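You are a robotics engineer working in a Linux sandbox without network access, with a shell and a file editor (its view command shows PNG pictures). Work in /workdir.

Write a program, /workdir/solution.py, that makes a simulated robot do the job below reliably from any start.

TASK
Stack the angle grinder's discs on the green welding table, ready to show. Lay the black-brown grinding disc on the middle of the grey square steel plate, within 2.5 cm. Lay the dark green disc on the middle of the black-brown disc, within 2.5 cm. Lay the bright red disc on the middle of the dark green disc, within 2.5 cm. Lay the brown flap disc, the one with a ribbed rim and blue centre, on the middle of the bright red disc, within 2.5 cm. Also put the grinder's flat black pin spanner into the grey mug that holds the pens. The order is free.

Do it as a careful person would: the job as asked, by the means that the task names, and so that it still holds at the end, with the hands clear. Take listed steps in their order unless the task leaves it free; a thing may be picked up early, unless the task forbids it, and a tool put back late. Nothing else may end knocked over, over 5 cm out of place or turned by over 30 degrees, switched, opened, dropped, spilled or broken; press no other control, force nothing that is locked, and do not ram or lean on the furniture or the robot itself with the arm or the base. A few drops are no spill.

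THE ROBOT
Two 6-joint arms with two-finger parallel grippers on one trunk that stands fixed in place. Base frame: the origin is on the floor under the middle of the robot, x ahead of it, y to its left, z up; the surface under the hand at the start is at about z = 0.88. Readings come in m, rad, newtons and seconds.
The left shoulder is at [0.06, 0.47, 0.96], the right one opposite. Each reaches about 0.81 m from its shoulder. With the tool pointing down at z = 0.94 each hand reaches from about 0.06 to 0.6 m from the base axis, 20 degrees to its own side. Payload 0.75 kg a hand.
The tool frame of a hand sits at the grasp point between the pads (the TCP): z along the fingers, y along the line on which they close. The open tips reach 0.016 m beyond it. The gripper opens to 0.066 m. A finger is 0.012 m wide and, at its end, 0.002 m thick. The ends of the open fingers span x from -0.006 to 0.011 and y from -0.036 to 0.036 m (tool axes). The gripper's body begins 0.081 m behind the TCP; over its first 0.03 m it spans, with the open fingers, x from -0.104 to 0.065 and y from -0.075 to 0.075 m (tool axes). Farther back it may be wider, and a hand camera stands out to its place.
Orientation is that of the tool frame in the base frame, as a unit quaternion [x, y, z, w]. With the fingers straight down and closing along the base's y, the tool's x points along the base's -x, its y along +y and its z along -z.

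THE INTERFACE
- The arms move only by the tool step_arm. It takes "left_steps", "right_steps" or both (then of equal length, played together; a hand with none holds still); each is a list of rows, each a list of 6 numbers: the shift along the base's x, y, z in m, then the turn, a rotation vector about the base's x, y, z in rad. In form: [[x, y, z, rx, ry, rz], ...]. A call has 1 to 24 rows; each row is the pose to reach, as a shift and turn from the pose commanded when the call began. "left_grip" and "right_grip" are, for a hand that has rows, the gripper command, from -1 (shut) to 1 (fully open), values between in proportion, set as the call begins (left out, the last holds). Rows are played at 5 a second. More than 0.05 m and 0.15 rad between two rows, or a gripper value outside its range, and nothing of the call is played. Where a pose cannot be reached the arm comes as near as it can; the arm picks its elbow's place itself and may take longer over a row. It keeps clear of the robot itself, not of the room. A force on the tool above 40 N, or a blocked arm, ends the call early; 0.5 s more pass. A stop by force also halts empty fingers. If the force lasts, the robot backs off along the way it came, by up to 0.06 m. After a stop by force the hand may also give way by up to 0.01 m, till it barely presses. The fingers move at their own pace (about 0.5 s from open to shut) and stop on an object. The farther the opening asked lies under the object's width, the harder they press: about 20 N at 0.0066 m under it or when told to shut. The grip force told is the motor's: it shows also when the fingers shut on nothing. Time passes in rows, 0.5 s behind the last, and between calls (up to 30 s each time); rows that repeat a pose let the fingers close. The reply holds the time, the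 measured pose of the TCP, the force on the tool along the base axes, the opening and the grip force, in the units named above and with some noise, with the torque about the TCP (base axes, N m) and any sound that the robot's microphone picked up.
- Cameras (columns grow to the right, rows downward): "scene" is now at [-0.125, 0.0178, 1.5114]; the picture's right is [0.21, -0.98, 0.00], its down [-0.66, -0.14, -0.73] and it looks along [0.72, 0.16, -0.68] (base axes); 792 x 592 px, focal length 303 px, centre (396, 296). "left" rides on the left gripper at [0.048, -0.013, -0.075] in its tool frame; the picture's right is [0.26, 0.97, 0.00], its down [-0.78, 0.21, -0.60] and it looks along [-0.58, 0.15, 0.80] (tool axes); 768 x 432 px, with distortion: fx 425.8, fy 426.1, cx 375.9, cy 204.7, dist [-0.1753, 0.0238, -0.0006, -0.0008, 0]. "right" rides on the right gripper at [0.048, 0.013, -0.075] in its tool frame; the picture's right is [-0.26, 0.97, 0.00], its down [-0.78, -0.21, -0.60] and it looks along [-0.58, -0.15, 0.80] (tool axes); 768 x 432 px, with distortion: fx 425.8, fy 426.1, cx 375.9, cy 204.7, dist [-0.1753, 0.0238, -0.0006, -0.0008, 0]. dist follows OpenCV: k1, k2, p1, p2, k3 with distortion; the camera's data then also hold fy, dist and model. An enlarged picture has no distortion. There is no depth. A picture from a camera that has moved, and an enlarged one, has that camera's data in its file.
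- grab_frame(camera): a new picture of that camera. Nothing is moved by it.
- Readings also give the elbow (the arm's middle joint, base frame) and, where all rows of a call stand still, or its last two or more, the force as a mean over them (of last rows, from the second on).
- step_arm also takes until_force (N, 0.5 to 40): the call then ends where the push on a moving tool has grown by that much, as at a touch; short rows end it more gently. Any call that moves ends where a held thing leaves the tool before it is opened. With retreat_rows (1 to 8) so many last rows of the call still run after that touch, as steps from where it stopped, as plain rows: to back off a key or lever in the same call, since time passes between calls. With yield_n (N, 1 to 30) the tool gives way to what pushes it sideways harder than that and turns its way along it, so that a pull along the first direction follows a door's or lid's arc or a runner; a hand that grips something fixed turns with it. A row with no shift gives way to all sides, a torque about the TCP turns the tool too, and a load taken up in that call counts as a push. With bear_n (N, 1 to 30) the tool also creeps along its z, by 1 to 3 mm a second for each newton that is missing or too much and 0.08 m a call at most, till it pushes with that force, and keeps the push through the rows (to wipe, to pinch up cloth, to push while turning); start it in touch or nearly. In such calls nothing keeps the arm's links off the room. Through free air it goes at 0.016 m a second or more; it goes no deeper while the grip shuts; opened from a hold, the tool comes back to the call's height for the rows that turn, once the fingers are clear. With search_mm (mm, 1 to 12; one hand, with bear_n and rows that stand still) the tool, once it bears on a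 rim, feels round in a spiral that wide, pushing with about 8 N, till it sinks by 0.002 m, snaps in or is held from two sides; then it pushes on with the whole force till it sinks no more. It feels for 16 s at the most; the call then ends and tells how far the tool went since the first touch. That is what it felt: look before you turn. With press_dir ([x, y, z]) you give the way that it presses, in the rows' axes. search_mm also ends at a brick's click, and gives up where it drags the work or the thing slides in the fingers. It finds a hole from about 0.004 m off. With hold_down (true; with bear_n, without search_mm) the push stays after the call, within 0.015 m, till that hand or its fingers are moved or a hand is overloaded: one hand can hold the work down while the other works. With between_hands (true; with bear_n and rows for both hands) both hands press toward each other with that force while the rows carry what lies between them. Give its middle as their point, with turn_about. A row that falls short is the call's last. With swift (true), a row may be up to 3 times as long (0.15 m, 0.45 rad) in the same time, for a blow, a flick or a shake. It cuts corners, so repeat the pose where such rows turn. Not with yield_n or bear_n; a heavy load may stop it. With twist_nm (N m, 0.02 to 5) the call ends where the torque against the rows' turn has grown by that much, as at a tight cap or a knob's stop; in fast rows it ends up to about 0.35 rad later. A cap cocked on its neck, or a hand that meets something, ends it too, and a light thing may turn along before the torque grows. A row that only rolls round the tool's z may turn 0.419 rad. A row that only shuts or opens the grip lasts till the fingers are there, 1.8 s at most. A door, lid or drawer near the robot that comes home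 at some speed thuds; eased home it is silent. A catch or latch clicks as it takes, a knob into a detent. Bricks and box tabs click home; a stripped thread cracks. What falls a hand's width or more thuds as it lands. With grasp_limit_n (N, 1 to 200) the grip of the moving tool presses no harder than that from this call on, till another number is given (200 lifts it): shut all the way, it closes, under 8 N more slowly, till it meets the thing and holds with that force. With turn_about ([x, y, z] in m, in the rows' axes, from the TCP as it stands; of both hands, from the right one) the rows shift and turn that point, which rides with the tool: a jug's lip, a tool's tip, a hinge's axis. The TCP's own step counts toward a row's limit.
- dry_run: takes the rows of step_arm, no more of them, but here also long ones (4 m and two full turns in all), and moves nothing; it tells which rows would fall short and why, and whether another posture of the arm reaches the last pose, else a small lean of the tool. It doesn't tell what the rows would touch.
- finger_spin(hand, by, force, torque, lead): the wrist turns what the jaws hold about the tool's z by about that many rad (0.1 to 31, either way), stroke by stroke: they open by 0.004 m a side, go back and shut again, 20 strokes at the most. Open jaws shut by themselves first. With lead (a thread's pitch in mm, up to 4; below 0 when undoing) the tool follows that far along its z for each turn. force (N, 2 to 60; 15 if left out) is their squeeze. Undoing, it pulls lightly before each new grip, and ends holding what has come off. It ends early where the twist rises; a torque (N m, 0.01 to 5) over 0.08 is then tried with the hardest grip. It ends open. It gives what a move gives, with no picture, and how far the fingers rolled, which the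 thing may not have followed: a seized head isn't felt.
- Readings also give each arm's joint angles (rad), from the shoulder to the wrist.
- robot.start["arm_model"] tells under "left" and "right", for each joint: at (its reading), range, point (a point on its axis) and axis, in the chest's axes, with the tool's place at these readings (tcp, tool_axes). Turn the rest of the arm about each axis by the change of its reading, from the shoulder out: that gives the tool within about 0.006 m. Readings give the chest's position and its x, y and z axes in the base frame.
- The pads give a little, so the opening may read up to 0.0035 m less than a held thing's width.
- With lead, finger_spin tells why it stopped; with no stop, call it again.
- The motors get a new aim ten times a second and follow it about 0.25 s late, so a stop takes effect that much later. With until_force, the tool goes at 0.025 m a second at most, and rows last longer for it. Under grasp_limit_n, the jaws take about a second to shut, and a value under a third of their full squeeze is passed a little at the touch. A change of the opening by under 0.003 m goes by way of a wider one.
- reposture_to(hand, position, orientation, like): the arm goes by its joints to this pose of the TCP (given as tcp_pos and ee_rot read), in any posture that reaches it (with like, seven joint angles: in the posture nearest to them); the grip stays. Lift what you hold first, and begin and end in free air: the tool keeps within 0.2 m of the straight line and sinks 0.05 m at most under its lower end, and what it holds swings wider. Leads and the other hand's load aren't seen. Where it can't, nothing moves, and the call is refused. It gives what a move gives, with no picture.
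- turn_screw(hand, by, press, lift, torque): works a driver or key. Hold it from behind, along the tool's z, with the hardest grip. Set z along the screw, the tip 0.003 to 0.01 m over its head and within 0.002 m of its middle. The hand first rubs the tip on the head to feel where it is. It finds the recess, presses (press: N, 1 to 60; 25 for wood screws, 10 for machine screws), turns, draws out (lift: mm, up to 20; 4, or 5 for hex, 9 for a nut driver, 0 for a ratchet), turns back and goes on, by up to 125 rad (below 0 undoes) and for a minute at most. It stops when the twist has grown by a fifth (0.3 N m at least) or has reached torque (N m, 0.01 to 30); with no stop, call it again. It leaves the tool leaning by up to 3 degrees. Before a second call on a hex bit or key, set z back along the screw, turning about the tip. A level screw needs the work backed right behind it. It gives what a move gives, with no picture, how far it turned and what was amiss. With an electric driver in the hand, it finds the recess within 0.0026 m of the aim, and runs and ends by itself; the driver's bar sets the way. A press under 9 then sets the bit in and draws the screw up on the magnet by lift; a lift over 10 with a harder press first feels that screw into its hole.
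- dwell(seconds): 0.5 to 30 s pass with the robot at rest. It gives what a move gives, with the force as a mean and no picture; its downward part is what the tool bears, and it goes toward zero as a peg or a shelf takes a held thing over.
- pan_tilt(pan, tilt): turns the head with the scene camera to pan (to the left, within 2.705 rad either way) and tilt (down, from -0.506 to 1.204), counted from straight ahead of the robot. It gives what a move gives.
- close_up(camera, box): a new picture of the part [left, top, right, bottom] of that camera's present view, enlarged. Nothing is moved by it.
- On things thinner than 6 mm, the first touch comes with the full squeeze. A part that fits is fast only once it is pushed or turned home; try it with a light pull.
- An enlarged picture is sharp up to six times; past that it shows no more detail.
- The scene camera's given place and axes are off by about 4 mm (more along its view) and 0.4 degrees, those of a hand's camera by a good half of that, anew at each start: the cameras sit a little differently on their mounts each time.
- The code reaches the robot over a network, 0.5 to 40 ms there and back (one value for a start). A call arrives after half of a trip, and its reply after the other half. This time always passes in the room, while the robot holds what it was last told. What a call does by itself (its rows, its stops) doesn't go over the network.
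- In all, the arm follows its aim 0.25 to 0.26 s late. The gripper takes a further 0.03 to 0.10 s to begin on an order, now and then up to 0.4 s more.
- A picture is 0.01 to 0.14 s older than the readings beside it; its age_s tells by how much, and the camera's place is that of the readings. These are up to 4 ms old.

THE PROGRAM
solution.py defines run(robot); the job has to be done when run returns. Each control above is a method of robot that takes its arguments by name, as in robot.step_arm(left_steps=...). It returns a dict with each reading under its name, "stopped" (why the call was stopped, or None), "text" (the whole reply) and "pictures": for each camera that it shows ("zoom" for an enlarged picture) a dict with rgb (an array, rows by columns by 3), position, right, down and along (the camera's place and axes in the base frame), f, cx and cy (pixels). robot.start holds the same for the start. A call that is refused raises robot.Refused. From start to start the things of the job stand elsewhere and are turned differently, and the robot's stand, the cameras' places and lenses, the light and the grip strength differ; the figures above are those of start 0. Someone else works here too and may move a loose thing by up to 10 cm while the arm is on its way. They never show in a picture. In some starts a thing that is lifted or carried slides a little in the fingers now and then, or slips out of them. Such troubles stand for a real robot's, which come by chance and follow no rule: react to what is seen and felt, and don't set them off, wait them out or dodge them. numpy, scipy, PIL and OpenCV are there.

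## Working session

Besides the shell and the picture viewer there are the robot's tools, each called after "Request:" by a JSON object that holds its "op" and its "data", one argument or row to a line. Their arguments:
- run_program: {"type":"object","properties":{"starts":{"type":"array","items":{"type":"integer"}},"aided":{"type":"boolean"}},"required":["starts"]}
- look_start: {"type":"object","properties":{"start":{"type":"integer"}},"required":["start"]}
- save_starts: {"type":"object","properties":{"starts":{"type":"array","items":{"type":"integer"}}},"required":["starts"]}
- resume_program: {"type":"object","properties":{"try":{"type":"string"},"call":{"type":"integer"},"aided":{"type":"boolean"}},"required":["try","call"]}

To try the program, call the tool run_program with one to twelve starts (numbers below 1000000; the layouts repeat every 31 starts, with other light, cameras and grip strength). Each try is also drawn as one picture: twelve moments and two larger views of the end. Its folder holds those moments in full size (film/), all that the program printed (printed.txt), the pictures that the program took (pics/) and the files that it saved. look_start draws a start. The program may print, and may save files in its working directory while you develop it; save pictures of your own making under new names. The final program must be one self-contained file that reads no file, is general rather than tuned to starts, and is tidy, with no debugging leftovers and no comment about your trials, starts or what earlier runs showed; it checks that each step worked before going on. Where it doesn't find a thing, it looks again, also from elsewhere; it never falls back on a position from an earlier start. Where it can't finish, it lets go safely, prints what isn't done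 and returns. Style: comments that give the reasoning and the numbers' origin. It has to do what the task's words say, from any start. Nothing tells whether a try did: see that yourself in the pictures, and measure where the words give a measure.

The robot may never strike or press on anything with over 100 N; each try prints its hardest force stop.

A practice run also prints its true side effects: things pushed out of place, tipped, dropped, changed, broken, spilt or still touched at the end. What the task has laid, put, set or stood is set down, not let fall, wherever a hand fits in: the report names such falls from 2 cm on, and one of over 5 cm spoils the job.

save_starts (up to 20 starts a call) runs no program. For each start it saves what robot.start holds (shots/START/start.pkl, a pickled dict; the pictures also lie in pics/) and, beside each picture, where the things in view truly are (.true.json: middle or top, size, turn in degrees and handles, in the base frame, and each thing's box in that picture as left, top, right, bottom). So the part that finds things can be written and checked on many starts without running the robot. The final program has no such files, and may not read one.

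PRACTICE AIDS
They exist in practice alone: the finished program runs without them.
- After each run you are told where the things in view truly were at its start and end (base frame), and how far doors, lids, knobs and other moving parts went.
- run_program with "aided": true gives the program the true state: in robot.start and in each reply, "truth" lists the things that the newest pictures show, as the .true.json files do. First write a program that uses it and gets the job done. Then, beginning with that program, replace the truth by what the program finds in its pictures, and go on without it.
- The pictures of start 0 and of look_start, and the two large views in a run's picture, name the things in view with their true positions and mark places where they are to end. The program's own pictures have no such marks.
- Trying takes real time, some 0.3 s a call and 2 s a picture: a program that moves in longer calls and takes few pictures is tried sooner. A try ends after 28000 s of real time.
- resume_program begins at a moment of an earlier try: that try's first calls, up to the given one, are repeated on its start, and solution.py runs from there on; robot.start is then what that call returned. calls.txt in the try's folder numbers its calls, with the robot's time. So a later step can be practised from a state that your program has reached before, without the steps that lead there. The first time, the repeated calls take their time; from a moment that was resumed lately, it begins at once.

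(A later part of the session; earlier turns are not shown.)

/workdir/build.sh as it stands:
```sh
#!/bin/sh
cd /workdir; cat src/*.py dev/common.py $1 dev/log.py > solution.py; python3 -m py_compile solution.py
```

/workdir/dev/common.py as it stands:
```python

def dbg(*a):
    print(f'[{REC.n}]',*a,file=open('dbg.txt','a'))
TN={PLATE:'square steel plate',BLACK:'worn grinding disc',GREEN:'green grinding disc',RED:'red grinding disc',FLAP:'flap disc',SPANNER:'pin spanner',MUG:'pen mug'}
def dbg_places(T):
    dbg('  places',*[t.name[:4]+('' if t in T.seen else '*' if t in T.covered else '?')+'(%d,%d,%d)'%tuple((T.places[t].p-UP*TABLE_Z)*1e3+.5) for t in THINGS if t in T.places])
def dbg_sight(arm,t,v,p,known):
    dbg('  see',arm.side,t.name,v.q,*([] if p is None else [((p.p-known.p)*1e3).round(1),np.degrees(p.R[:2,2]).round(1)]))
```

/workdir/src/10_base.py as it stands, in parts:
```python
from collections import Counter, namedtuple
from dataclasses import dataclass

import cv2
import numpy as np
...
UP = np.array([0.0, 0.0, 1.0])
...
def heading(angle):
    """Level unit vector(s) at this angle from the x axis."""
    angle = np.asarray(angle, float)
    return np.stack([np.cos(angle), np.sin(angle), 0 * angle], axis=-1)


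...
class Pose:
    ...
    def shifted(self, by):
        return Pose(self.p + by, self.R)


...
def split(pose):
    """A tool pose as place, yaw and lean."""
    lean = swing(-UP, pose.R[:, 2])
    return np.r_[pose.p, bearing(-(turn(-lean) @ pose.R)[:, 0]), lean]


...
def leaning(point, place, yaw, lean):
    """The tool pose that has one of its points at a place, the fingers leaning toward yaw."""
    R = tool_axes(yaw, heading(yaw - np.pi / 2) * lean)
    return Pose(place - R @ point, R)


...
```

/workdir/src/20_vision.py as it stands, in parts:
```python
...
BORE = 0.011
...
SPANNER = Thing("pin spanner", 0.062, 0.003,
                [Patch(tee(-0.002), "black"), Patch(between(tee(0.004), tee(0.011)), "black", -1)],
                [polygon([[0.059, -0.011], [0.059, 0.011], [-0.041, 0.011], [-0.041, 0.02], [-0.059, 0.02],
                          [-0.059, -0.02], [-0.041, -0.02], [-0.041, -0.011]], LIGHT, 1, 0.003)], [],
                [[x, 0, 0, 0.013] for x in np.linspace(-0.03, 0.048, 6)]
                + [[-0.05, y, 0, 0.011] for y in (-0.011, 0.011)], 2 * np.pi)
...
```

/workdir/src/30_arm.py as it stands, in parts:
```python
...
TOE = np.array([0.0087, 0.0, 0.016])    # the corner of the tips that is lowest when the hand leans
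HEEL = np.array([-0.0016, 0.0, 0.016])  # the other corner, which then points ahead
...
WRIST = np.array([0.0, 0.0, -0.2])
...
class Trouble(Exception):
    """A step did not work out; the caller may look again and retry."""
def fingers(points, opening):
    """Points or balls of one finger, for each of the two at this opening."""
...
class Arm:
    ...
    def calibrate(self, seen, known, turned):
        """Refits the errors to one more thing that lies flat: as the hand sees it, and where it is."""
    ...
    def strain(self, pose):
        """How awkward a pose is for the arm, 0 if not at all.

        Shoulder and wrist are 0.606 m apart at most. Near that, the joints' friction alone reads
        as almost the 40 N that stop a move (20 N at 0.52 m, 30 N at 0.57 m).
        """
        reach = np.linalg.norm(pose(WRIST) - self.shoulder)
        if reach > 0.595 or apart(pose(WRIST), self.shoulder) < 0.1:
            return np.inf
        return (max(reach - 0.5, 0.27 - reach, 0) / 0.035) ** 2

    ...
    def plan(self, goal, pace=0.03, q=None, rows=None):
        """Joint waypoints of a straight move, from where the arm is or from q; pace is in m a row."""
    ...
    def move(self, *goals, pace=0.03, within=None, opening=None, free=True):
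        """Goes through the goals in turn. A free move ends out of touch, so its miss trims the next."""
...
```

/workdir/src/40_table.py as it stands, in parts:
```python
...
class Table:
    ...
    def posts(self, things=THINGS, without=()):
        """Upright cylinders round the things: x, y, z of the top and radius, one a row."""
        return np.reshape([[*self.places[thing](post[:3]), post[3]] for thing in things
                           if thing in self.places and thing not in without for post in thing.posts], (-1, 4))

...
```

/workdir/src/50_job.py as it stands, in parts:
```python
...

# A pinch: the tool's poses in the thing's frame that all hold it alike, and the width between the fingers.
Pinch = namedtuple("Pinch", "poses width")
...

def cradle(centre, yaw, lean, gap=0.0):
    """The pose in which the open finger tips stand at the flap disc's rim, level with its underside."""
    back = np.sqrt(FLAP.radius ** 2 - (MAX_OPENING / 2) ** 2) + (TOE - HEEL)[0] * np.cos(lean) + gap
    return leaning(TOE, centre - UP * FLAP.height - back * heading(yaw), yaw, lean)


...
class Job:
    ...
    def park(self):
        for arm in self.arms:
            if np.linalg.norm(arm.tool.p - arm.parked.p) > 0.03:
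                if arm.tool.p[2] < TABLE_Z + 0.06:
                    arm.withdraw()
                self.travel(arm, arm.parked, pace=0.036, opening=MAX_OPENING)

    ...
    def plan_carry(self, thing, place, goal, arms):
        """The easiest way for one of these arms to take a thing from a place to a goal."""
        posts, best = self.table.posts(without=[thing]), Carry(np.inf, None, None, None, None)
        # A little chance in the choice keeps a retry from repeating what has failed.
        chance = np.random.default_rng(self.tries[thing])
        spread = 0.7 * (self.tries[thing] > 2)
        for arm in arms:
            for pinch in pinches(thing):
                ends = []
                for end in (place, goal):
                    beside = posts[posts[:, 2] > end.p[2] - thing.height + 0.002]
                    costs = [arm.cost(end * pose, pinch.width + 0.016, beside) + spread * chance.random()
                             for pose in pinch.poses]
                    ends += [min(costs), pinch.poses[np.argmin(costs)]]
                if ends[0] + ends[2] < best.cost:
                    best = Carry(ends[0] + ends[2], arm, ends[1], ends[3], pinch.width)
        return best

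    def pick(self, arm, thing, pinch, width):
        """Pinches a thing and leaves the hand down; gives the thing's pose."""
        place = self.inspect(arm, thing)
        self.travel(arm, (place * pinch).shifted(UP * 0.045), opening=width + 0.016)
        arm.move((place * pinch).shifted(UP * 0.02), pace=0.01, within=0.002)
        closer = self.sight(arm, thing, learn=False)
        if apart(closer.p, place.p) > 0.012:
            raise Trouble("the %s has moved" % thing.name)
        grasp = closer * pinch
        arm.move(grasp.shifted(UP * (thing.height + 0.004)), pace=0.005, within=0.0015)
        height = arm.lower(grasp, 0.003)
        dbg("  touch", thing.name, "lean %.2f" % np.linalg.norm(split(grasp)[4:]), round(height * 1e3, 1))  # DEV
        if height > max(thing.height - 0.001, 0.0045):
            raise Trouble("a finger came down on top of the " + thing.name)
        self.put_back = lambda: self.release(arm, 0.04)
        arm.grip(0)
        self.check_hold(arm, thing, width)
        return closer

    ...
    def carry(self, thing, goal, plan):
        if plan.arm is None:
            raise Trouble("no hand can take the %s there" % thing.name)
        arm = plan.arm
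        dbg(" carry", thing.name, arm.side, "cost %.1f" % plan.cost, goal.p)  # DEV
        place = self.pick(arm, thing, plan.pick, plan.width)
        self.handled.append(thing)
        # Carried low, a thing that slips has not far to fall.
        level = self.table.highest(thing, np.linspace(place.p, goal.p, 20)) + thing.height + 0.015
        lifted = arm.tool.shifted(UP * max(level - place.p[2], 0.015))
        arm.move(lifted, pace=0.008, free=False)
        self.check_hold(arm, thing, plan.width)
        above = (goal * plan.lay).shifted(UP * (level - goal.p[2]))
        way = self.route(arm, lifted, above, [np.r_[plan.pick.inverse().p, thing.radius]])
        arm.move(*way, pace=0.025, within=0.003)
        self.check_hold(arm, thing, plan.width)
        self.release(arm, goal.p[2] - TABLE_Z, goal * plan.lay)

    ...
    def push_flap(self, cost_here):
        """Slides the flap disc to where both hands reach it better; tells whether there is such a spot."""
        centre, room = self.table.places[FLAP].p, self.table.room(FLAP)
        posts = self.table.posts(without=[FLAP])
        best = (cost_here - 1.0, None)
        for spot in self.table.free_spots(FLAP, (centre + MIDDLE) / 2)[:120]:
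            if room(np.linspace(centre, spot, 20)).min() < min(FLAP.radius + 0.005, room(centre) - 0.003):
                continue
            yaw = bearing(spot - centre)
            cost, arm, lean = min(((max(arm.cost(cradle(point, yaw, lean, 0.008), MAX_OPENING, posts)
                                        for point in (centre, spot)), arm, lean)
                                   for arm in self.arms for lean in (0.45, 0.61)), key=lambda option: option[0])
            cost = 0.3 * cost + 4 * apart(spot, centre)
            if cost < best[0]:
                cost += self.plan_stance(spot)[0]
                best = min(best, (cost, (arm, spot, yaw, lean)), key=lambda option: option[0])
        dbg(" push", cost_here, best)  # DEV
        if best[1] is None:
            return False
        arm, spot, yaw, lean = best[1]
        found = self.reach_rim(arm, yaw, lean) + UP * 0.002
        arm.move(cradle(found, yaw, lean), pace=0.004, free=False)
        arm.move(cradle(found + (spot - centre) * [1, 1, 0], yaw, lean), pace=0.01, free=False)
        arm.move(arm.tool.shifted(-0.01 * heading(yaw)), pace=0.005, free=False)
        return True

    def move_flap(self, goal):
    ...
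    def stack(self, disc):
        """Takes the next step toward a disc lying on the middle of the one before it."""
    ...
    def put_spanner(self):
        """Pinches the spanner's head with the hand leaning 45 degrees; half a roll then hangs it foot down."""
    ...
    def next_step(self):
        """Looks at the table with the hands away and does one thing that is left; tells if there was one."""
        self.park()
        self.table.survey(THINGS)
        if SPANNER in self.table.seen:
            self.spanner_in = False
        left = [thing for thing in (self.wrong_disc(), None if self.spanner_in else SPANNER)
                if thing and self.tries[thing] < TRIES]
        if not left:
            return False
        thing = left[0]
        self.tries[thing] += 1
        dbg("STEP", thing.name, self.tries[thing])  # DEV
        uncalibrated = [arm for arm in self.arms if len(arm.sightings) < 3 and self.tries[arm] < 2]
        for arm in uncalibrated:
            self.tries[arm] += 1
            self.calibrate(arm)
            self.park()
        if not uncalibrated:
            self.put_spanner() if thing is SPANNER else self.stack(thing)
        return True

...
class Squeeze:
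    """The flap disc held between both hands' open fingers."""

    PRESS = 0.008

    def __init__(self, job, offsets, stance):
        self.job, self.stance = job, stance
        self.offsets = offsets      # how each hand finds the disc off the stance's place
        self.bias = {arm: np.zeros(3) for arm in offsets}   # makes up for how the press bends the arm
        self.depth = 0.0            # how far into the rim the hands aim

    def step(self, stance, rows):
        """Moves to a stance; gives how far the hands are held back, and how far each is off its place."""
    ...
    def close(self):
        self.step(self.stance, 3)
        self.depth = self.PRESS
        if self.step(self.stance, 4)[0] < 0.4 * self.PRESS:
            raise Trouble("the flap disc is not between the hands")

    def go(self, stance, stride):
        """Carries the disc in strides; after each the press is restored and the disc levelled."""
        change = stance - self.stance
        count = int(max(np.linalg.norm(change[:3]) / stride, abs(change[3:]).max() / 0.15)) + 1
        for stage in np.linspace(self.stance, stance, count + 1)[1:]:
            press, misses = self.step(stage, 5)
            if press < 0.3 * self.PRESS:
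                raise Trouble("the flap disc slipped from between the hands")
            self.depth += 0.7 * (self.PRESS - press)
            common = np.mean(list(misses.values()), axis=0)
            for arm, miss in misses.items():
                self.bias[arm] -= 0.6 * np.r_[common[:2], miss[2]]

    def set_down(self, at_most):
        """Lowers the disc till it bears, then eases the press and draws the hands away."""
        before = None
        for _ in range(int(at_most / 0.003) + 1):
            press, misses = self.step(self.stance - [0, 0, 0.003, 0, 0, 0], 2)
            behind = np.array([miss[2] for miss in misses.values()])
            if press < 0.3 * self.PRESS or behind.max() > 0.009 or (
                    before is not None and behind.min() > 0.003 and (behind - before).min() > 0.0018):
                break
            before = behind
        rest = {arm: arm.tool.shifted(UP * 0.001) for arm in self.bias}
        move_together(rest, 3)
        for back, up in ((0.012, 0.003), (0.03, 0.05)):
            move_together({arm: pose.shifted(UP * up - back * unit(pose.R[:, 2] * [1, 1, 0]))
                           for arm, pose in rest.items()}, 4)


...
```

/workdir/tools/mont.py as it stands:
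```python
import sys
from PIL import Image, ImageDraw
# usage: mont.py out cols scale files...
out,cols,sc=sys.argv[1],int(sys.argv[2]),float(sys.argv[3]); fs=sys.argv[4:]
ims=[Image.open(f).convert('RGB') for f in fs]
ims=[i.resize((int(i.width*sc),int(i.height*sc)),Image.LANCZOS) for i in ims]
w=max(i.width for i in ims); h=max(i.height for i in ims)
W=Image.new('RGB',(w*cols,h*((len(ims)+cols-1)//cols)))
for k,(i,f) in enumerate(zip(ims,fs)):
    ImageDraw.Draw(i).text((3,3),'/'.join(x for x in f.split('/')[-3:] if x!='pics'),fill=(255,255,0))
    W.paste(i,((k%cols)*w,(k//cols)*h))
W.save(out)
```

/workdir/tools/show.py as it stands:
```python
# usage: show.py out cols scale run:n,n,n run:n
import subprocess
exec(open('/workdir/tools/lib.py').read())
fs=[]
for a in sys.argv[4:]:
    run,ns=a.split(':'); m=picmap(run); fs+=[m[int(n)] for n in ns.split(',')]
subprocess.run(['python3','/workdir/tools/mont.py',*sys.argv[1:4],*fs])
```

```bash
cd /workdir && python3 - <<'EOF'
def sub(p,old,new,cnt=1):
    s=open(p).read(); assert s.count(old)>=1,(p,old); open(p,'w').write(s.replace(old,new))
def cut(p,a,b,new):
    s=open(p).read(); i=s.index(a); j=s.index(b,i); open(p,'w').write(s[:i]+new+s[j:])
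open('tools/ed.py','w').write('''def sub(p,old,new):
    s=open(p).read(); assert s.count(old)==1,(p,old,s.count(old)); open(p,'w').write(s.replace(old,new))
def cut(p,a,b,new):
    s=open(p).read(); i=s.index(a); j=s.index(b,i); open(p,'w').write(s[:i]+new+s[j:])
B,V,A,T,J=['/workdir/src/'+f for f in('10_base.py','20_vision.py','30_arm.py','40_table.py','50_job.py')]
''')
J='src/50_job.py'; A='src/30_arm.py'
cut(J,"# A pinch: the tool's","def cradle(",'''# Leans of a pinching hand, and what it costs to pick with each. Leaning lengthens the reach, but
# from about 0.35 rad on too little of the 10 mm wide tips lies against a 5 mm disc, and it slips.
LEANS = {0.1: 0.0, 0.19: 0.0, 0.28: 0.5, 0.38: 7.0, 0.48: 14.0}

# The tool's poses in the thing's frame as it is picked and laid, and the width between the fingers.
Carry = namedtuple("Carry", "cost arm pick lay width")


def pinches(thing, side, lean):
    """Tool poses in a thing's frame that all hold it alike, the finger tips level with its underside.

    A grinding disc is wider than the hand opens, so one finger goes into its bore and the other
    outside its rim. Its weight then hangs on the line between them and does not turn it.
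    """
    if thing is SPANNER:
        yaws, middles = [np.pi * (side > 0)], [np.array([-0.005, 0, 0])]
    else:
        yaws = np.radians(np.arange(0, 360, 15))
        middles = heading(yaws + side * np.pi / 2) * (thing.radius + BORE) / 2
    return [leaning(TOE, middle - 0.005 * np.cos(lean) * heading(yaw) - UP * thing.height, yaw, lean)
            for yaw, middle in zip(yaws, middles)]


''')
cut(J,"        for arm in arms:\n            for pinch in pinches","    def pick(",'''        width = 0.022 if thing is SPANNER else thing.radius - BORE

        def easiest(arm, end, poses):
            beside = posts[posts[:, 2] > end.p[2] - thing.height + 0.002]
            costs = [arm.cost(end * pose, width + 0.016, beside) + spread * chance.random() for pose in poses]
            return min(costs), poses[np.argmin(costs)]

        for arm, side in product(arms, (-1, 1)):
            picks, lays = ({lean: easiest(arm, end, pinches(thing, side, lean)) for lean in LEANS}
                           for end in (place, goal))
            # If the hand leans more to lay, the thing lands edge first and turns flat between the fingers.
            for first, last in product(LEANS, LEANS):
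                cost = picks[first][0] + LEANS[first] + lays[last][0] + 10 * (last - first)
                if 0 <= last - first < 0.25 and cost < best.cost:
                    best = Carry(cost, arm, picks[first][1], lays[last][1], width)
        return best

''')
sub('src/10_base.py','from dataclasses import dataclass\n','from dataclasses import dataclass\nfrom itertools import product\n')
sub(J,'''        above = (goal * plan.lay).shifted(UP * (level - goal.p[2]))
''','''        dip = thing.radius * (np.linalg.norm(split(plan.lay)[4:]) - np.linalg.norm(split(plan.pick)[4:]))
        above = (goal * plan.lay).shifted(UP * (level + dip - goal.p[2]))
''')
sub(J,'''"cost %.1f" % plan.cost, goal.p)''','''"cost %.1f" % plan.cost, goal.p, "leans %.2f %.2f" % (np.linalg.norm(split(plan.pick)[4:]), np.linalg.norm(split(plan.lay)[4:])), "reach %.3f" % np.linalg.norm((goal * plan.lay)(WRIST) - arm.shoulder))''')
sub(A,'''        return (max(reach - 0.5, 0.27 - reach, 0) / 0.035) ** 2''','''        newtons = 3.6 / np.sqrt(0.303 ** 2 - reach ** 2 / 4)
        return max((newtons - 20) / 6, (0.27 - reach) / 0.035, 0) ** 2''')
sub(A,'''        Shoulder and wrist are 0.606 m apart at most. Near that, the joints' friction alone reads
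        as almost the 40 N that stop a move (20 N at 0.52 m, 30 N at 0.57 m).
''','''        Upper arm and forearm are 0.303 m each. As they straighten, the elbow's friction (3.6 N m
        in the readings) shows as ever more force on the tool, till 40 N stop the move.
''')
sub(J,"+ (TOE - HEEL)[0] * np.cos(lean) + gap","+ (TOE - HEEL)[0] * np.cos(lean) + 0.002 + gap")
sub(J,"PRESS = 0.008","PRESS = 0.0045")
sub(J,'''        if self.step(self.stance, 4)[0] < 0.4 * self.PRESS:
            raise Trouble("the flap disc is not between the hands")
''','''        for _ in range(2):
            self.keep(*self.step(self.stance, 3))

    def keep(self, press, misses):
        """Checks that the disc holds the hands apart, and restores the press."""
        if self.depth - press > 0.004:
            raise Trouble("the flap disc is not between the hands")
        self.depth += 0.7 * (self.PRESS - press)
''')
sub(J,'''            if press < 0.3 * self.PRESS:
                raise Trouble("the flap disc slipped from between the hands")
            self.depth += 0.7 * (self.PRESS - press)
''','''            self.keep(press, misses)
''')
sub(J,"if press < 0.3 * self.PRESS or behind","if self.depth - press > 0.004 or behind")
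cut(J,"        thing = left[0]\n","        return True\n",'''        uncalibrated = [arm for arm in self.arms if len(arm.sightings) < 3 and self.tries[arm] < 3]
        for arm in uncalibrated:
            self.tries[arm] += 1
            self.calibrate(arm)
            self.park()
        if not uncalibrated:
            self.tries[left[0]] += 1
            dbg("STEP", left[0].name, self.tries[left[0]])  # DEV
            self.put_spanner() if left[0] is SPANNER else self.stack(left[0])
''')
EOF
cat >> dev/common.py <<'EOF'
TRIES=6
EOF
./build.sh
```

```text
(no output)
```

Request:
{"op": "run_program", "data": {
  "starts": [0,16]
}}

```text
start 0: the program ran to its end; ended at 641 s after 379 calls; force stops 0; side effects: none; picture: runs/012_start0/film.png
truly, at the start (base frame, m): worn grinding disc middle [0.375, 0.391, 0.882], turned 13.0 degrees; square steel plate middle [0.444, -0.003, 0.883], turned -90.0 degrees; green grinding disc middle [0.32, -0.05, 0.882], turned -90.0 degrees; red grinding disc middle [0.369, -0.281, 0.883], turned -18.0 degrees; flap disc middle [0.311, 0.108, 0.885], turned 80.0 degrees; pin spanner middle [0.381, -0.13, 0.881], turned -90.0 degrees; pen mug middle [0.565, -0.243, 0.931], turned -90.0 degrees; blue paint pen middle [0.544, -0.205, 0.955], turned -85.0 degrees; green paint pen middle [0.557, -0.209, 0.95], turned -85.0 degrees; yellow paint pen middle [0.569, -0.243, 0.95], turned -85.0 degrees; gun hose middle [0.631, 0.084, 0.928]; earth lead middle [0.607, 0.123, 0.892]
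truly, at the end (base frame, m): worn grinding disc middle [0.439, -0.002, 0.888], turned -9.0 degrees; square steel plate middle [0.444, -0.003, 0.883], turned -90.0 degrees; green grinding disc middle [0.438, 0.002, 0.893], turned -119.0 degrees; red grinding disc middle [0.439, -0.003, 0.899], turned -16.0 degrees; flap disc middle [0.44, -0.003, 0.907], turned 93.0 degrees; pin spanner middle [0.534, -0.234, 0.949], turned 105.0 degrees; pen mug middle [0.565, -0.243, 0.931], turned -90.0 degrees; yellow paint pen middle [0.569, -0.243, 0.95], turned -85.0 degrees; blue paint pen middle [0.544, -0.205, 0.955], turned -85.0 degrees
truly, parts that move: gun trigger slides from 0 (shut) to 5 (open) mm: -0 at the start, -0 to -0 on the way, -0 at the end; earth clamp lever turns from 0 (shut) to 22 (open) degrees: -0 at the start, -0 to -0 on the way, -0 at the end; wire speed dial turns from 0 (shut) to 270 (open) degrees: 135 at the start, 135 to 135 on the way, 135 at the end; fan speed dial turns from 0 (shut) to 270 (open) degrees: 0 at the start, 0 to 0 on the way, 0 at the end; volts dial turns from 0 (shut) to 270 (open) degrees: 0 at the start, 0 to 0 on the way, 0 at the end
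Not done: the pin spanner was not seen in the mug.

start 16: the program ran to its end; ended at 584 s after 339 calls; force stops 0; side effects: none; picture: runs/012_start16/film.png
truly, at the start (base frame, m): worn grinding disc middle [0.338, 0.425, 0.882], turned -110.0 degrees; square steel plate middle [0.489, 0.011, 0.883], turned -170.0 degrees; green grinding disc middle [0.349, 0.064, 0.882], turned -94.0 degrees; red grinding disc middle [0.453, -0.304, 0.883], turned 101.0 degrees; flap disc middle [0.438, 0.237, 0.885], turned -19.0 degrees; pin spanner middle [0.431, -0.08, 0.881], turned -90.0 degrees; pen mug middle [0.615, -0.193, 0.931], turned -90.0 degrees; blue paint pen middle [0.594, -0.155, 0.955], turned -85.0 degrees; green paint pen middle [0.607, -0.159, 0.95], turned -85.0 degrees; yellow paint pen middle [0.619, -0.192, 0.95], turned -85.0 degrees
truly, at the end (base frame, m): worn grinding disc middle [0.488, 0.012, 0.888], turned -127.0 degrees; square steel plate middle [0.489, 0.011, 0.883], turned -170.0 degrees; green grinding disc middle [0.486, 0.013, 0.893], turned -81.0 degrees; red grinding disc middle [0.487, 0.012, 0.899], turned 116.0 degrees; flap disc middle [0.488, 0.012, 0.907], turned -28.0 degrees; pin spanner middle [0.612, -0.175, 0.941], turned 114.0 degrees; pen mug middle [0.615, -0.193, 0.931], turned -90.0 degrees
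truly, parts that move: gun trigger slides from 0 (shut) to 5 (open) mm: -0 at the start, -0 to -0 on the way, -0 at the end; earth clamp lever turns from 0 (shut) to 22 (open) degrees: -0 at the start, -0 to -0 on the way, -0 at the end; wire speed dial turns from 0 (shut) to 270 (open) degrees: 135 at the start, 135 to 135 on the way, 135 at the end; volts dial turns from 0 (shut) to 270 (open) degrees: 0 at the start, 0 to 0 on the way, 0 at the end; welder power switch turns from 0 (shut) to 46 (open) degrees: -0 at the start, -0 to -0 on the way, -0 at the end
Not done: the pin spanner was not seen in the mug.
```

```bash
cd /workdir && grep -v "lower\|under\|survey\|mount\|places" runs/012_start16/dbg.txt | cut -c1-170 | sed -n '7,140p'
```

```text
[22] STEP black-brown disc 1
[22]  carry black-brown disc left cost 3.4 [0.4795 0.0091 0.891 ] leans 0.28 0.48 reach 0.535
[24]   see left black-brown disc (0.8, 1.0) [ 0.2 -0.1  0.1] [0.6 0.2]
[27]   see left black-brown disc (0.52, 0.94) [0.6 1.  0.1] [ 0.4 -0.2]
[33]   touch black-brown disc lean 0.28 -0.2
[34]   hold black-brown disc 0.0485 [-9.  -0.6 -0.1]
[35]   hold black-brown disc 0.0485 [  0.9   0.1 -12.6]
[38]   hold black-brown disc 0.0482 [ 19.2 -20.7  -0.9]
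[47] STEP dark green disc 1
[47]  carry dark green disc left cost 3.4 [0.4793 0.0096 0.896 ] leans 0.28 0.48 reach 0.536
[49]   see left dark green disc (0.8, 1.0) [-0.5 -1.1  1. ] [ 0.5 -0.1]
[53]   see left dark green disc (0.48, 0.96) [ 0.1 -0.4  1. ] [ 0.5 -0.2]
[59]   touch dark green disc lean 0.28 -0.5
[60]   hold dark green disc 0.0449 [-11.   12.4   0.3]
[61]   hold dark green disc 0.0449 [  0.2   0.5 -10.8]
[64]   hold dark green disc 0.0449 [ 16.1 -16.3   0.2]
[74] STEP red disc 1
[74]  carry red disc right cost 4.6 [0.4779 0.0113 0.902 ] leans 0.28 0.48 reach 0.551
[76]   see right red disc (0.82, 1.0) [-0.2  0.4 -0.4] [0.4 0.1]
[79]   see right red disc (0.53, 0.95) [-0.1  0.  -0.7] [0.5 0.4]
[85]   touch red disc lean 0.28 -0.4
[86]   hold red disc 0.0488 [-0.7 -0.9  4.1]
[87]   hold red disc 0.0488 [ -0.5   1.6 -11.8]
[89]   hold red disc 0.0488 [-16.3 -16.9  -5.5]
[101] STEP flap disc 1
[101]  push inf (1.75613279960882, (<<run_path>.Arm object at 0x7f902edb5550>, array([0.34 , 0.1  , 0.891]), -2.156825347558889, 0.45))
[103]   see left flap disc (0.52, 0.71) [ 0.5  1.2 -0.7] [-0.5  0. ]
[109]   touch flap left lean 0.45 -0.9
[118] STEP flap disc 2
[118]  flap 0.6 [ 0.3405  0.1022  0.891  -1.5708  0.61    0.61  ] 2.6 [ 0.4787  0.0103  0.913  -1.7453  0.73    0.61  ]
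[120]   see left flap disc (0.49, 0.65) [1.5 0.1 1.1] [ 0.3 -0.1]
[126]   touch flap left lean 0.61 -0.8
[128]   see right flap disc (0.66, 0.71) [-0.1 -0.8  1.5] [-0.2 -0.1]
[135]   touch flap right lean 0.61 -0.5
[136]    sq [0.341 0.102 0.891] depth 0.0 press 1.3 [1.1 1.8 0.3] [-0.3 -0.7  0.1] 16 21
[137]    sq [0.341 0.102 0.891] depth 4.5 press 3.7 [ 2.8 -0.2  0.3] [ 1.3  1.3 -0.2] 19 26
[138]    sq [0.341 0.102 0.891] depth 5.0 press 4.0 [ 3.1 -0.4  0.4] [2.1 1.7 0.1] 16 15
[139]    sq [0.341 0.102 0.903] depth 5.4 press 4.5 [ 2.  -1.  -4.6] [ 1.3  0.7 -9.6] 12 11
[140]    sq [0.341 0.102 0.915] depth 5.4 press 4.5 [ 1.1 -0.3 -1.3] [ 0.5  1.4 -3.5] 11 12
[141]    sq [0.341 0.102 0.927] depth 5.4 press 4.7 [ 1.  -0.6 -0.9] [ 0.4  0.8 -0.4] 11 13
[142]    sq [0.375 0.079 0.927] depth 5.2 press 4.4 [ 0.2 -0.8  1.4] [-0.2  0.9  0.4] 17 19
[143]    sq [0.41  0.056 0.927] depth 5.3 press 4.5 [ 0.1 -0.4 -0. ] [-0.2  1.2  3.8] 16 24
[144]    sq [0.444 0.033 0.927] depth 5.3 press 4.3 [-0.6 -1.3 -0. ] [-0.7  0.7  1.7] 21 24
[145]    sq [0.479 0.01  0.927] depth 5.4 press 4.6 [ 0.8  0.5 -0.5] [0.3 2.3 1.4] 24 24
[146]    sq [0.479 0.01  0.918] depth 5.4 press 1.1 [-2.2 -5.3  3.9] [0.3 2.9 3.7] 7 8
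[146] TROUBLE the flap disc is not between the hands
[147]    sq [0.479 0.01  0.915] depth 5.4 press 0.9 [-1.3 -5.5  6.1] [0.4 3.2 4. ] 10 8
[155] STEP pin spanner 1
[157]   see right pen mug (0.37, 0.86) [ 0.8 -0.2  0.3] [ 0. -0.]
[157]   rim hidden 0.0
[157]   slot 28.164601353620455 (0.012257372947963877, 0.334485393452839, array([-0.0227, -0.0079, -0.    ])) 93
[160]   see right pin spanner (0.88, 1.0) [ 1.8  0.7 -3. ] [-0.9  2.1]
[163]   see right pin spanner (0.4, 0.93) [ 4.5 -0.7 -1.9] [ 0. -0.]
[167]   touch pin spanner lean 0.79 2.2
[168]   hold pin spanner 0.0389 [-2.6 -5.6  2.4]
[171]   hold pin spanner 0.0389 [ 3.   3.1 -7. ]
[172]   in hand [0.93, 0.93, 0.93, 0.93, 0.84, 0.39] [ 0.6 -0.5  2.6] [-0.4 -0.3  0.1]
[177]   hold pin spanner 0.0389 [20.9 13.5  9.8]
[178]   in hand [0.66, 0.58, 0.51, 0.43, 0.4, 0.46] [ 0.2  2.9 -5.9] [-0.2 -0.4 -0.3]
[179]   rim 0.83 [-0.3  0.4 -0.9]
[180]   hold pin spanner 0.0389 [21.3 11.5  6.5]
[181]   in hand [0.6, 0.62, 0.43, 0.26, 0.84, 0.27] [34.4  0.9 37.9] [-8.3 23.3 -1.5]
[182]   rim 0.57 [-0.3 -0.3 -0.7]
[182] TROUBLE the right hand cannot reach there
[196] STEP pin spanner 2
[198]   see right pen mug (0.32, 0.88) [ 1.  -0.3  0.7] [-0. -0.]
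[198]   rim hidden 0.0
[198]   slot 28.14496251154019 (0.012257372947963877, 0.3341426309972592, array([-0.0227, -0.0079, -0.    ])) 92
[201]   see right pin spanner (0.86, 1.0) [ 1.5  0.6 -3.1] [-0.8  2.3]
[204]   see right pin spanner (0.38, 0.95) [ 4.3 -1.1 -1.9] [ 0.2 -0.2]
[208]   touch pin spanner lean 0.79 2.3
[209]   hold pin spanner 0.0389 [-4.3 -5.9  1.3]
[212]   hold pin spanner 0.0389 [ 1.   1.9 -9.4]
[213]   in hand [0.94, 0.95, 0.94, 0.94, 0.34, 0.24] [ 6.1 -0.2  8.6] [-0.2  4.  -0.2]
[216]   hold pin spanner 0.0389 [-21.1 -11.6 -14.6]
[217]   in hand [0.46, 0.7, 0.48, 0.44, 0.77, 0.25] [30.7 -5.2 24.6] [-6.6 19.1  0.7]
[218]   rim 0.64 [-0.2  0.6 -1.2]
[218] TROUBLE the right hand cannot reach there
[232] STEP pin spanner 3
[234]   see right pen mug (0.33, 0.88) [ 1.2 -0.3  1.2] [-0. -0.]
[234]   rim hidden 0.0006632251157578452
[234]   slot 28.134954060161668 (0.011540610859711439, 0.33396795056767825, array([-0.0223, -0.0088, -0.    ])) 94
[237]   see right pin spanner (0.87, 1.0) [ 1.2  0.3 -2.8] [-0.7  2.4]
[240]   see right pin spanner (0.37, 0.17)
[240] TROUBLE the pin spanner is not where it was
[246] STEP pin spanner 4
[248]   see right pen mug (0.32, 0.88) [ 1.8 -0.1  1.8] [-0. -0.]
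[248]   rim hidden 0.0
[248]   slot 28.120808815423857 (0.012257372947963877, 0.333721069473503, array([-0.0227, -0.0079, -0.    ])) 96
[251]   see right pin spanner (0.88, 1.0) [ 1.   0.6 -2.5] [-0.7  2.2]
[254]   see right pin spanner (0.36, 0.9) [ 5.7 -2.1 -2.1] [ 0.2 -0.3]
[258]   touch pin spanner lean 0.79 2.9
[259]   hold pin spanner 0.0389 [ 3.7  5.2 -0.1]
[262]   hold pin spanner 0.0389 [ 3.   2.9 -6.8]
[263]   in hand [0.94, 0.94, 0.95, 0.95, 0.55, 0.27] [10.2 -0.5 10.4] [-0.2  6.3 -0. ]
[266]   hold pin spanner 0.0389 [-22.9 -12.5 -17.1]
[267]   in hand [0.55, 0.68, 0.56, 0.8, 0.78, 0.26] [26.   3.  23.5] [-5.7 16.6  1.2]
[268]   rim 0.73 [0.1 0.4 1.1]
[268] TROUBLE the right hand cannot reach there
[282] STEP pin spanner 5
[284]   see right pen mug (0.33, 0.86) [ 2.3 -0.3  2.6] [-0. -0.]
[284]   rim hidden 0.0006632251157578452
[284]   slot 28.088751645682095 (0.01151736504080091, 0.33316156631263855, array([-0.0224, -0.0088, -0.    ])) 95
[287]   see right pin spanner (0.87, 1.0) [ 0.9  0.4 -2.3] [-0.8  1.7]
[290]   see right pin spanner (0.36, 0.19)
[290] TROUBLE the pin spanner is not where it was
[296] STEP pin spanner 6
[298]   see right pen mug (0.32, 0.86) [ 2.5 -0.5  3.4] [-0. -0.]
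[298]   rim hidden 0.0
[298]   slot 28.061371343957152 (0.011503596611549913, 0.33268368989734887, array([-0.0224, -0.0088, -0.    ])) 96
[301]   see right pin spanner (0.89, 1.0) [ 0.4  0.4 -1.3] [-0.6  2. ]
[304]   see right pin spanner (0.37, 0.91) [ 5.1 -2.4 -2. ] [ 0.7 -0.4]
[308]   touch pin spanner lean 0.79 3.5
[309]   hold pin spanner 0.0389 [ -5.5 -12.2   0.6]
[312]   hold pin spanner 0.0389 [ 1.4  2.  -9.1]
[313]   in hand [0.91, 0.91, 0.91, 0.91, 0.81, 0.34] [ 1.9 -2.4  3.4] [0.6 0.4 0.7]
[316]   hold pin spanner 0.0389 [-12.1  -6.1  -6.4]
[317]   in hand [0.63, 0.63, 0.52, 0.66, 0.36, 0.37] [ 2.1  0.  -0.1] [0.  1.  0.1]
[318]   rim 0.9 [-0.4  0.2 -1.6]
[320]   hold pin spanner 0.0389 [ 7.9  5.9 -2.8]
[321]   in hand [0.52, 0.51, 0.46, 0.55, 0.48, 0.33] [11.3  0.1 -6.4] [0.6 4.4 0.2]
[322]   rim 0.73 [ 0.2 -0.2 -1.8]
[326]   in 0.012 [0.1 0.2 1. ] [17.1  9.5  5.5]
[327]   in 0.045 [ 0.4 -0.1 -3.5] [20.7 11.6  2.8]
[328]   in 0.07 [-0.9  0.1 -1.7] [18.3 12.3  1. ]
[329]   in 0.087 [0.9 0.7 9.2] [5.9 4.7 9.4]
[335]   see right pen mug (0.19, 0.76) [ 3.3 -1.1  4.5] [ 0. -0.]
[335]   rim hidden 0.01658062789394613
```

View /workdir/runs/012_start16/film.png

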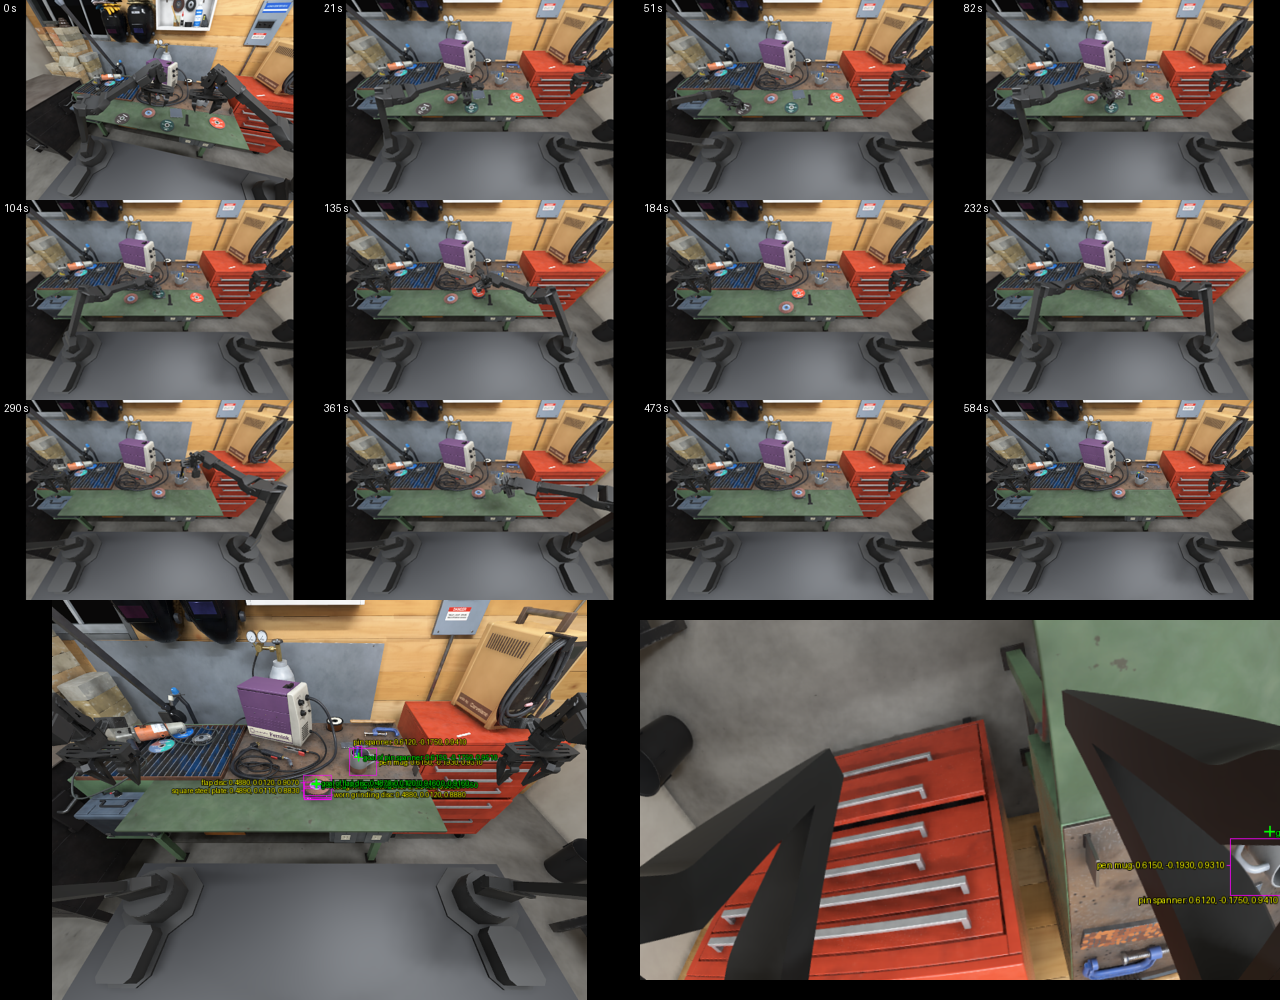

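```bash
cd /workdir && tail -6 runs/012_start16/dbg.txt | cut -c1-200; grep -v "lower\|under\|mount" runs/012_start0/dbg.txt | cut -c1-170 | sed -n '/STEP flap/,$p' | head -75; python3 tools/show.py pics/a1.png 3 0.75 012_start16:160,163,240,172,178,181,317,321,335
```

```text
[338] survey {'flap ': 0.94, 'pen m': 0.51, 'pin s': 0.29}
[339]    under red disc (0.0,) None
[339]    under dark green disc (0.0,) None
[339]    under black-brown disc (19.6,) None
[339]    under steel plate (21.2,) None
[339]   places stee*(479,9,6) blac*(479,10,11) dark*(478,11,16) red *(479,10,22) flap(479,10,33) pin (234,303,3) pen (606,-176,97)
[103] STEP flap disc 1
[103]  flap 0.6 [ 0.3147  0.101   0.891  -1.5708  0.61    0.61  ] 0.8 [ 0.442  -0.01    0.913  -1.5708  0.61    0.61  ]
[105]   see left flap disc (0.66, 0.72) [ 1.6 -0.9  1.5] [-0.3 -0.2]
[112]   touch flap left lean 0.61 -0.6
[114]   see right flap disc (0.74, 0.76) [-2.8  0.4 -0.1] [-0.2  0.2]
[120]   touch flap right lean 0.61 -0.7
[121]    sq [0.314 0.101 0.891] depth 0.0 press 0.6 [0.2 0.2 1.7] [-0.3 -1.1  0.1] 15 20
[122]    sq [0.314 0.101 0.891] depth 4.5 press 4.3 [ 1.3 -0.2  0.1] [2.6 0.3 0.2] 17 26
[123]    sq [0.314 0.101 0.891] depth 4.7 press 4.5 [ 1.8 -0.2  0.2] [3.  0.2 0.6] 14 22
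[124]    sq [0.314 0.101 0.903] depth 4.7 press 0.9 [ 1.5 -4.7 -0.1] [ 1.3  2.8 -4.6] 9 9
[125]    sq [0.314 0.101 0.915] depth 7.2 press 0.5 [ 0.2 -6.2  0.8] [-0.7  7.  -1.6] 9 9
[125] TROUBLE the flap disc is not between the hands
[126]    sq [0.314 0.101 0.912] depth 7.2 press 0.5 [-0.1 -6.2  2.1] [-0.   7.1  0.6] 7 8
[133] survey {'red d': 0.53, 'pin s': 0.99, 'pen m': 0.55, 'flap ': 0.98}
[134]   places stee*(447,-9,6) blac*(442,-8,11) dark*(445,-9,16) red (442,-9,22) flap(316,102,11) pin (383,-136,3) pen (567,-232,97)
[134] STEP flap disc 2
[134]  flap 0.6 [ 0.3162  0.1024  0.891  -1.5708  0.61    0.61  ] 0.8 [ 0.442  -0.01    0.913  -1.5708  0.61    0.61  ]
[136]   see left flap disc (0.59, 0.66) [ 0.8 -0.7  0.6] [-0.1 -0.2]
[142]   touch flap left lean 0.61 -0.3
[144]   see right flap disc (0.72, 0.74) [-1.4  0.6 -0.2] [-0.1  0.3]
[150]   touch flap right lean 0.61 -0.4
[151]    sq [0.316 0.102 0.891] depth 0.0 press 0.4 [0.1 0.7 0. ] [ 1.6 -0.   0. ] 12 20
[152]    sq [0.316 0.102 0.891] depth 4.5 press 4.4 [ 2.5  0.1 -0.3] [ 4.   0.3 -0.3] 21 28
[153]    sq [0.316 0.102 0.891] depth 4.6 press 4.6 [ 2.7  0.1 -0.3] [ 4.3  0.1 -0.4] 12 21
[154]    sq [0.316 0.102 0.903] depth 4.5 press 1.1 [ 1.  -3.5 -1.5] [ 2.3  3.4 -6.1] 10 9
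[155]    sq [0.316 0.102 0.915] depth 6.9 press 0.6 [-0.5 -6.3 -0.7] [ 0.   6.4 -2.4] 9 9
[155] TROUBLE the flap disc is not between the hands
[156]    sq [0.316 0.102 0.912] depth 6.9 press 0.3 [-0.6 -6.5  1.4] [-0.5  6.8 -0.4] 7 7
[163] survey {'red d': 0.52, 'pin s': 0.99, 'pen m': 0.55, 'flap ': 0.99}
[164]   places stee*(447,-9,6) blac*(442,-8,11) dark*(445,-9,16) red (442,-9,22) flap(319,104,11) pin (383,-136,3) pen (567,-232,97)
[164] STEP flap disc 3
[164]  flap 0.6 [ 0.3185  0.1039  0.891  -1.5708  0.61    0.61  ] 0.8 [ 0.442  -0.01    0.913  -1.5708  0.61    0.61  ]
[166]   see left flap disc (0.57, 0.68) [ 0.5 -0.7  0.1] [ 0.  -0.2]
[172]   touch flap left lean 0.61 -0.4
[174]   see right flap disc (0.74, 0.74) [-0.6  0.7  0.1] [-0.   0.2]
[180]   touch flap right lean 0.61 -0.7
[181]    sq [0.319 0.104 0.891] depth 0.0 press 1.8 [1.6 3.1 0.5] [ 0.8 -0.5 -0. ] 16 20
[182]    sq [0.319 0.104 0.891] depth 4.5 press 4.6 [2.5 0.5 0.2] [ 3.4  0.3 -0.1] 22 29
[183]    sq [0.319 0.104 0.891] depth 4.4 press 4.7 [2.7 0.5 0.2] [ 3.8 -0.  -0.1] 12 17
[184]    sq [0.319 0.104 0.903] depth 4.3 press 0.4 [ 0.5 -3.5 -1.6] [ 1.5  4.2 -5.2] 9 9
[185]    sq [0.319 0.104 0.915] depth 7.1 press 0.6 [-1.2 -6.5 -1.7] [-0.9  6.6 -2.6] 10 9
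[185] TROUBLE the flap disc is not between the hands
[186]    sq [0.319 0.104 0.912] depth 7.1 press 0.4 [-1.7 -6.2 -0.7] [-0.2  7.4  1.4] 6 7
[193] survey {'red d': 0.52, 'pin s': 0.99, 'pen m': 0.54, 'flap ': 0.97}
[194]   places stee*(447,-9,6) blac*(442,-8,11) dark*(445,-9,16) red (442,-9,22) flap(321,105,11) pin (383,-136,3) pen (567,-232,97)
[194] STEP flap disc 4
[194]  flap 0.7 [ 0.3206  0.1053  0.891  -1.5708  0.61    0.61  ] 0.8 [ 0.442  -0.01    0.913  -1.5708  0.61    0.61  ]
[196]   see left flap disc (0.57, 0.7) [ 0.4 -0.5  0.5] [ 0.  -0.3]
[202]   touch flap left lean 0.61 -0.7
[204]   see right flap disc (0.75, 0.75) [-0.6  0.2  0.3] [0.  0.2]
[209]   touch flap right lean 0.61 1.3
[210]    sq [0.321 0.105 0.892] depth 0.0 press 0.3 [-0.   0.5  0.7] [ 0.8 -0.   0.1] 11 20
[211]    sq [0.321 0.105 0.892] depth 4.5 press 4.4 [2.3 0.3 0.3] [ 3.4  0.4 -2.4] 20 30
[212]    sq [0.321 0.105 0.892] depth 4.5 press 4.5 [2.7 0.4 0.3] [ 3.9  0.4 -2.1] 17 24
[213]    sq [0.321 0.105 0.903] depth 4.5 press 0.9 [ 0.1 -3.7 -0.2] [ 2.6  3.6 -3. ] 10 10
[214]    sq [0.321 0.105 0.915] depth 7.1 press -0.1 [-0.8 -7.4  0.2] [ 0.5  7.  -1.7] 9 8
[214] TROUBLE the flap disc is not between the hands
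[215]    sq [0.321 0.105 0.912] depth 7.1 press 0.1 [-1.7 -6.9  1.1] [0.4 6.9 0.5] 5 9
[222] survey {'red d': 0.52, 'pin s': 0.99, 'pen m': 0.54, 'flap ': 0.98}
[223]   places stee*(447,-9,6) blac*(442,-8,11) dark*(445,-9,16) red (442,-9,22) flap(323,106,11) pin (383,-136,3) pen (567,-232,97)
[223] STEP flap disc 5
[223]  flap 0.7 [ 0.3227  0.1059  0.891  -1.7453  0.61    0.61  ] 0.8 [ 0.4421 -0.01    0.913  -1.5708  0.61    0.61  ]
[225]   see left flap disc (0.56, 0.67) [ 0.  -0.6  0.1] [0.  0.1]
[231]   touch flap left lean 0.61 -0.5
[233]   see right flap disc (0.74, 0.72) [-0.3 -0.   0.3] [0.1 0.1]
[238]   touch flap right lean 0.61 0.0
[239]    sq [0.323 0.106 0.891] depth 0.0 press 0.8 [0.7 1.2 0.3] [-0.2 -0.3 -0.7] 15 19
[240]    sq [0.323 0.106 0.891] depth 4.5 press 4.2 [1.  0.3 0.3] [ 2.5  0.7 -1.2] 21 29
[241]    sq [0.323 0.106 0.891] depth 4.7 press 4.4 [1.1 0.3 0.3] [ 2.9  0.6 -1.2] 14 12
[242]    sq [0.323 0.106 0.903] depth 4.8 press 4.6 [ 1.   0.4 -4.5] [  2.5   0.7 -10. ] 11 12
[243]    sq [0.323 0.106 0.915] depth 4.8 press 4.7 [ 0.1  0.2 -2.5] [ 2.  -0.  -4.6] 11 12
[244]    sq [0.323 0.106 0.927] depth 4.6 press 4.4 [ 0.  -0.1 -0.8] [ 1.6  0.2 -0.3] 11 11
[245]    sq [0.352 0.077 0.927] depth 4.7 press 4.6 [ 0.4 -0.   1.5] [1.9 0.  1.2] 18 19
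[246]    sq [0.382 0.048 0.927] depth 4.6 press 4.4 [0.  0.3 0.4] [1.3 0.8 1.2] 13 6
[247]    sq [0.412 0.019 0.927] depth 4.7 press 4.4 [-1.4 -1.   0.7] [-0.3 -0.4  4.1] 19 23
```

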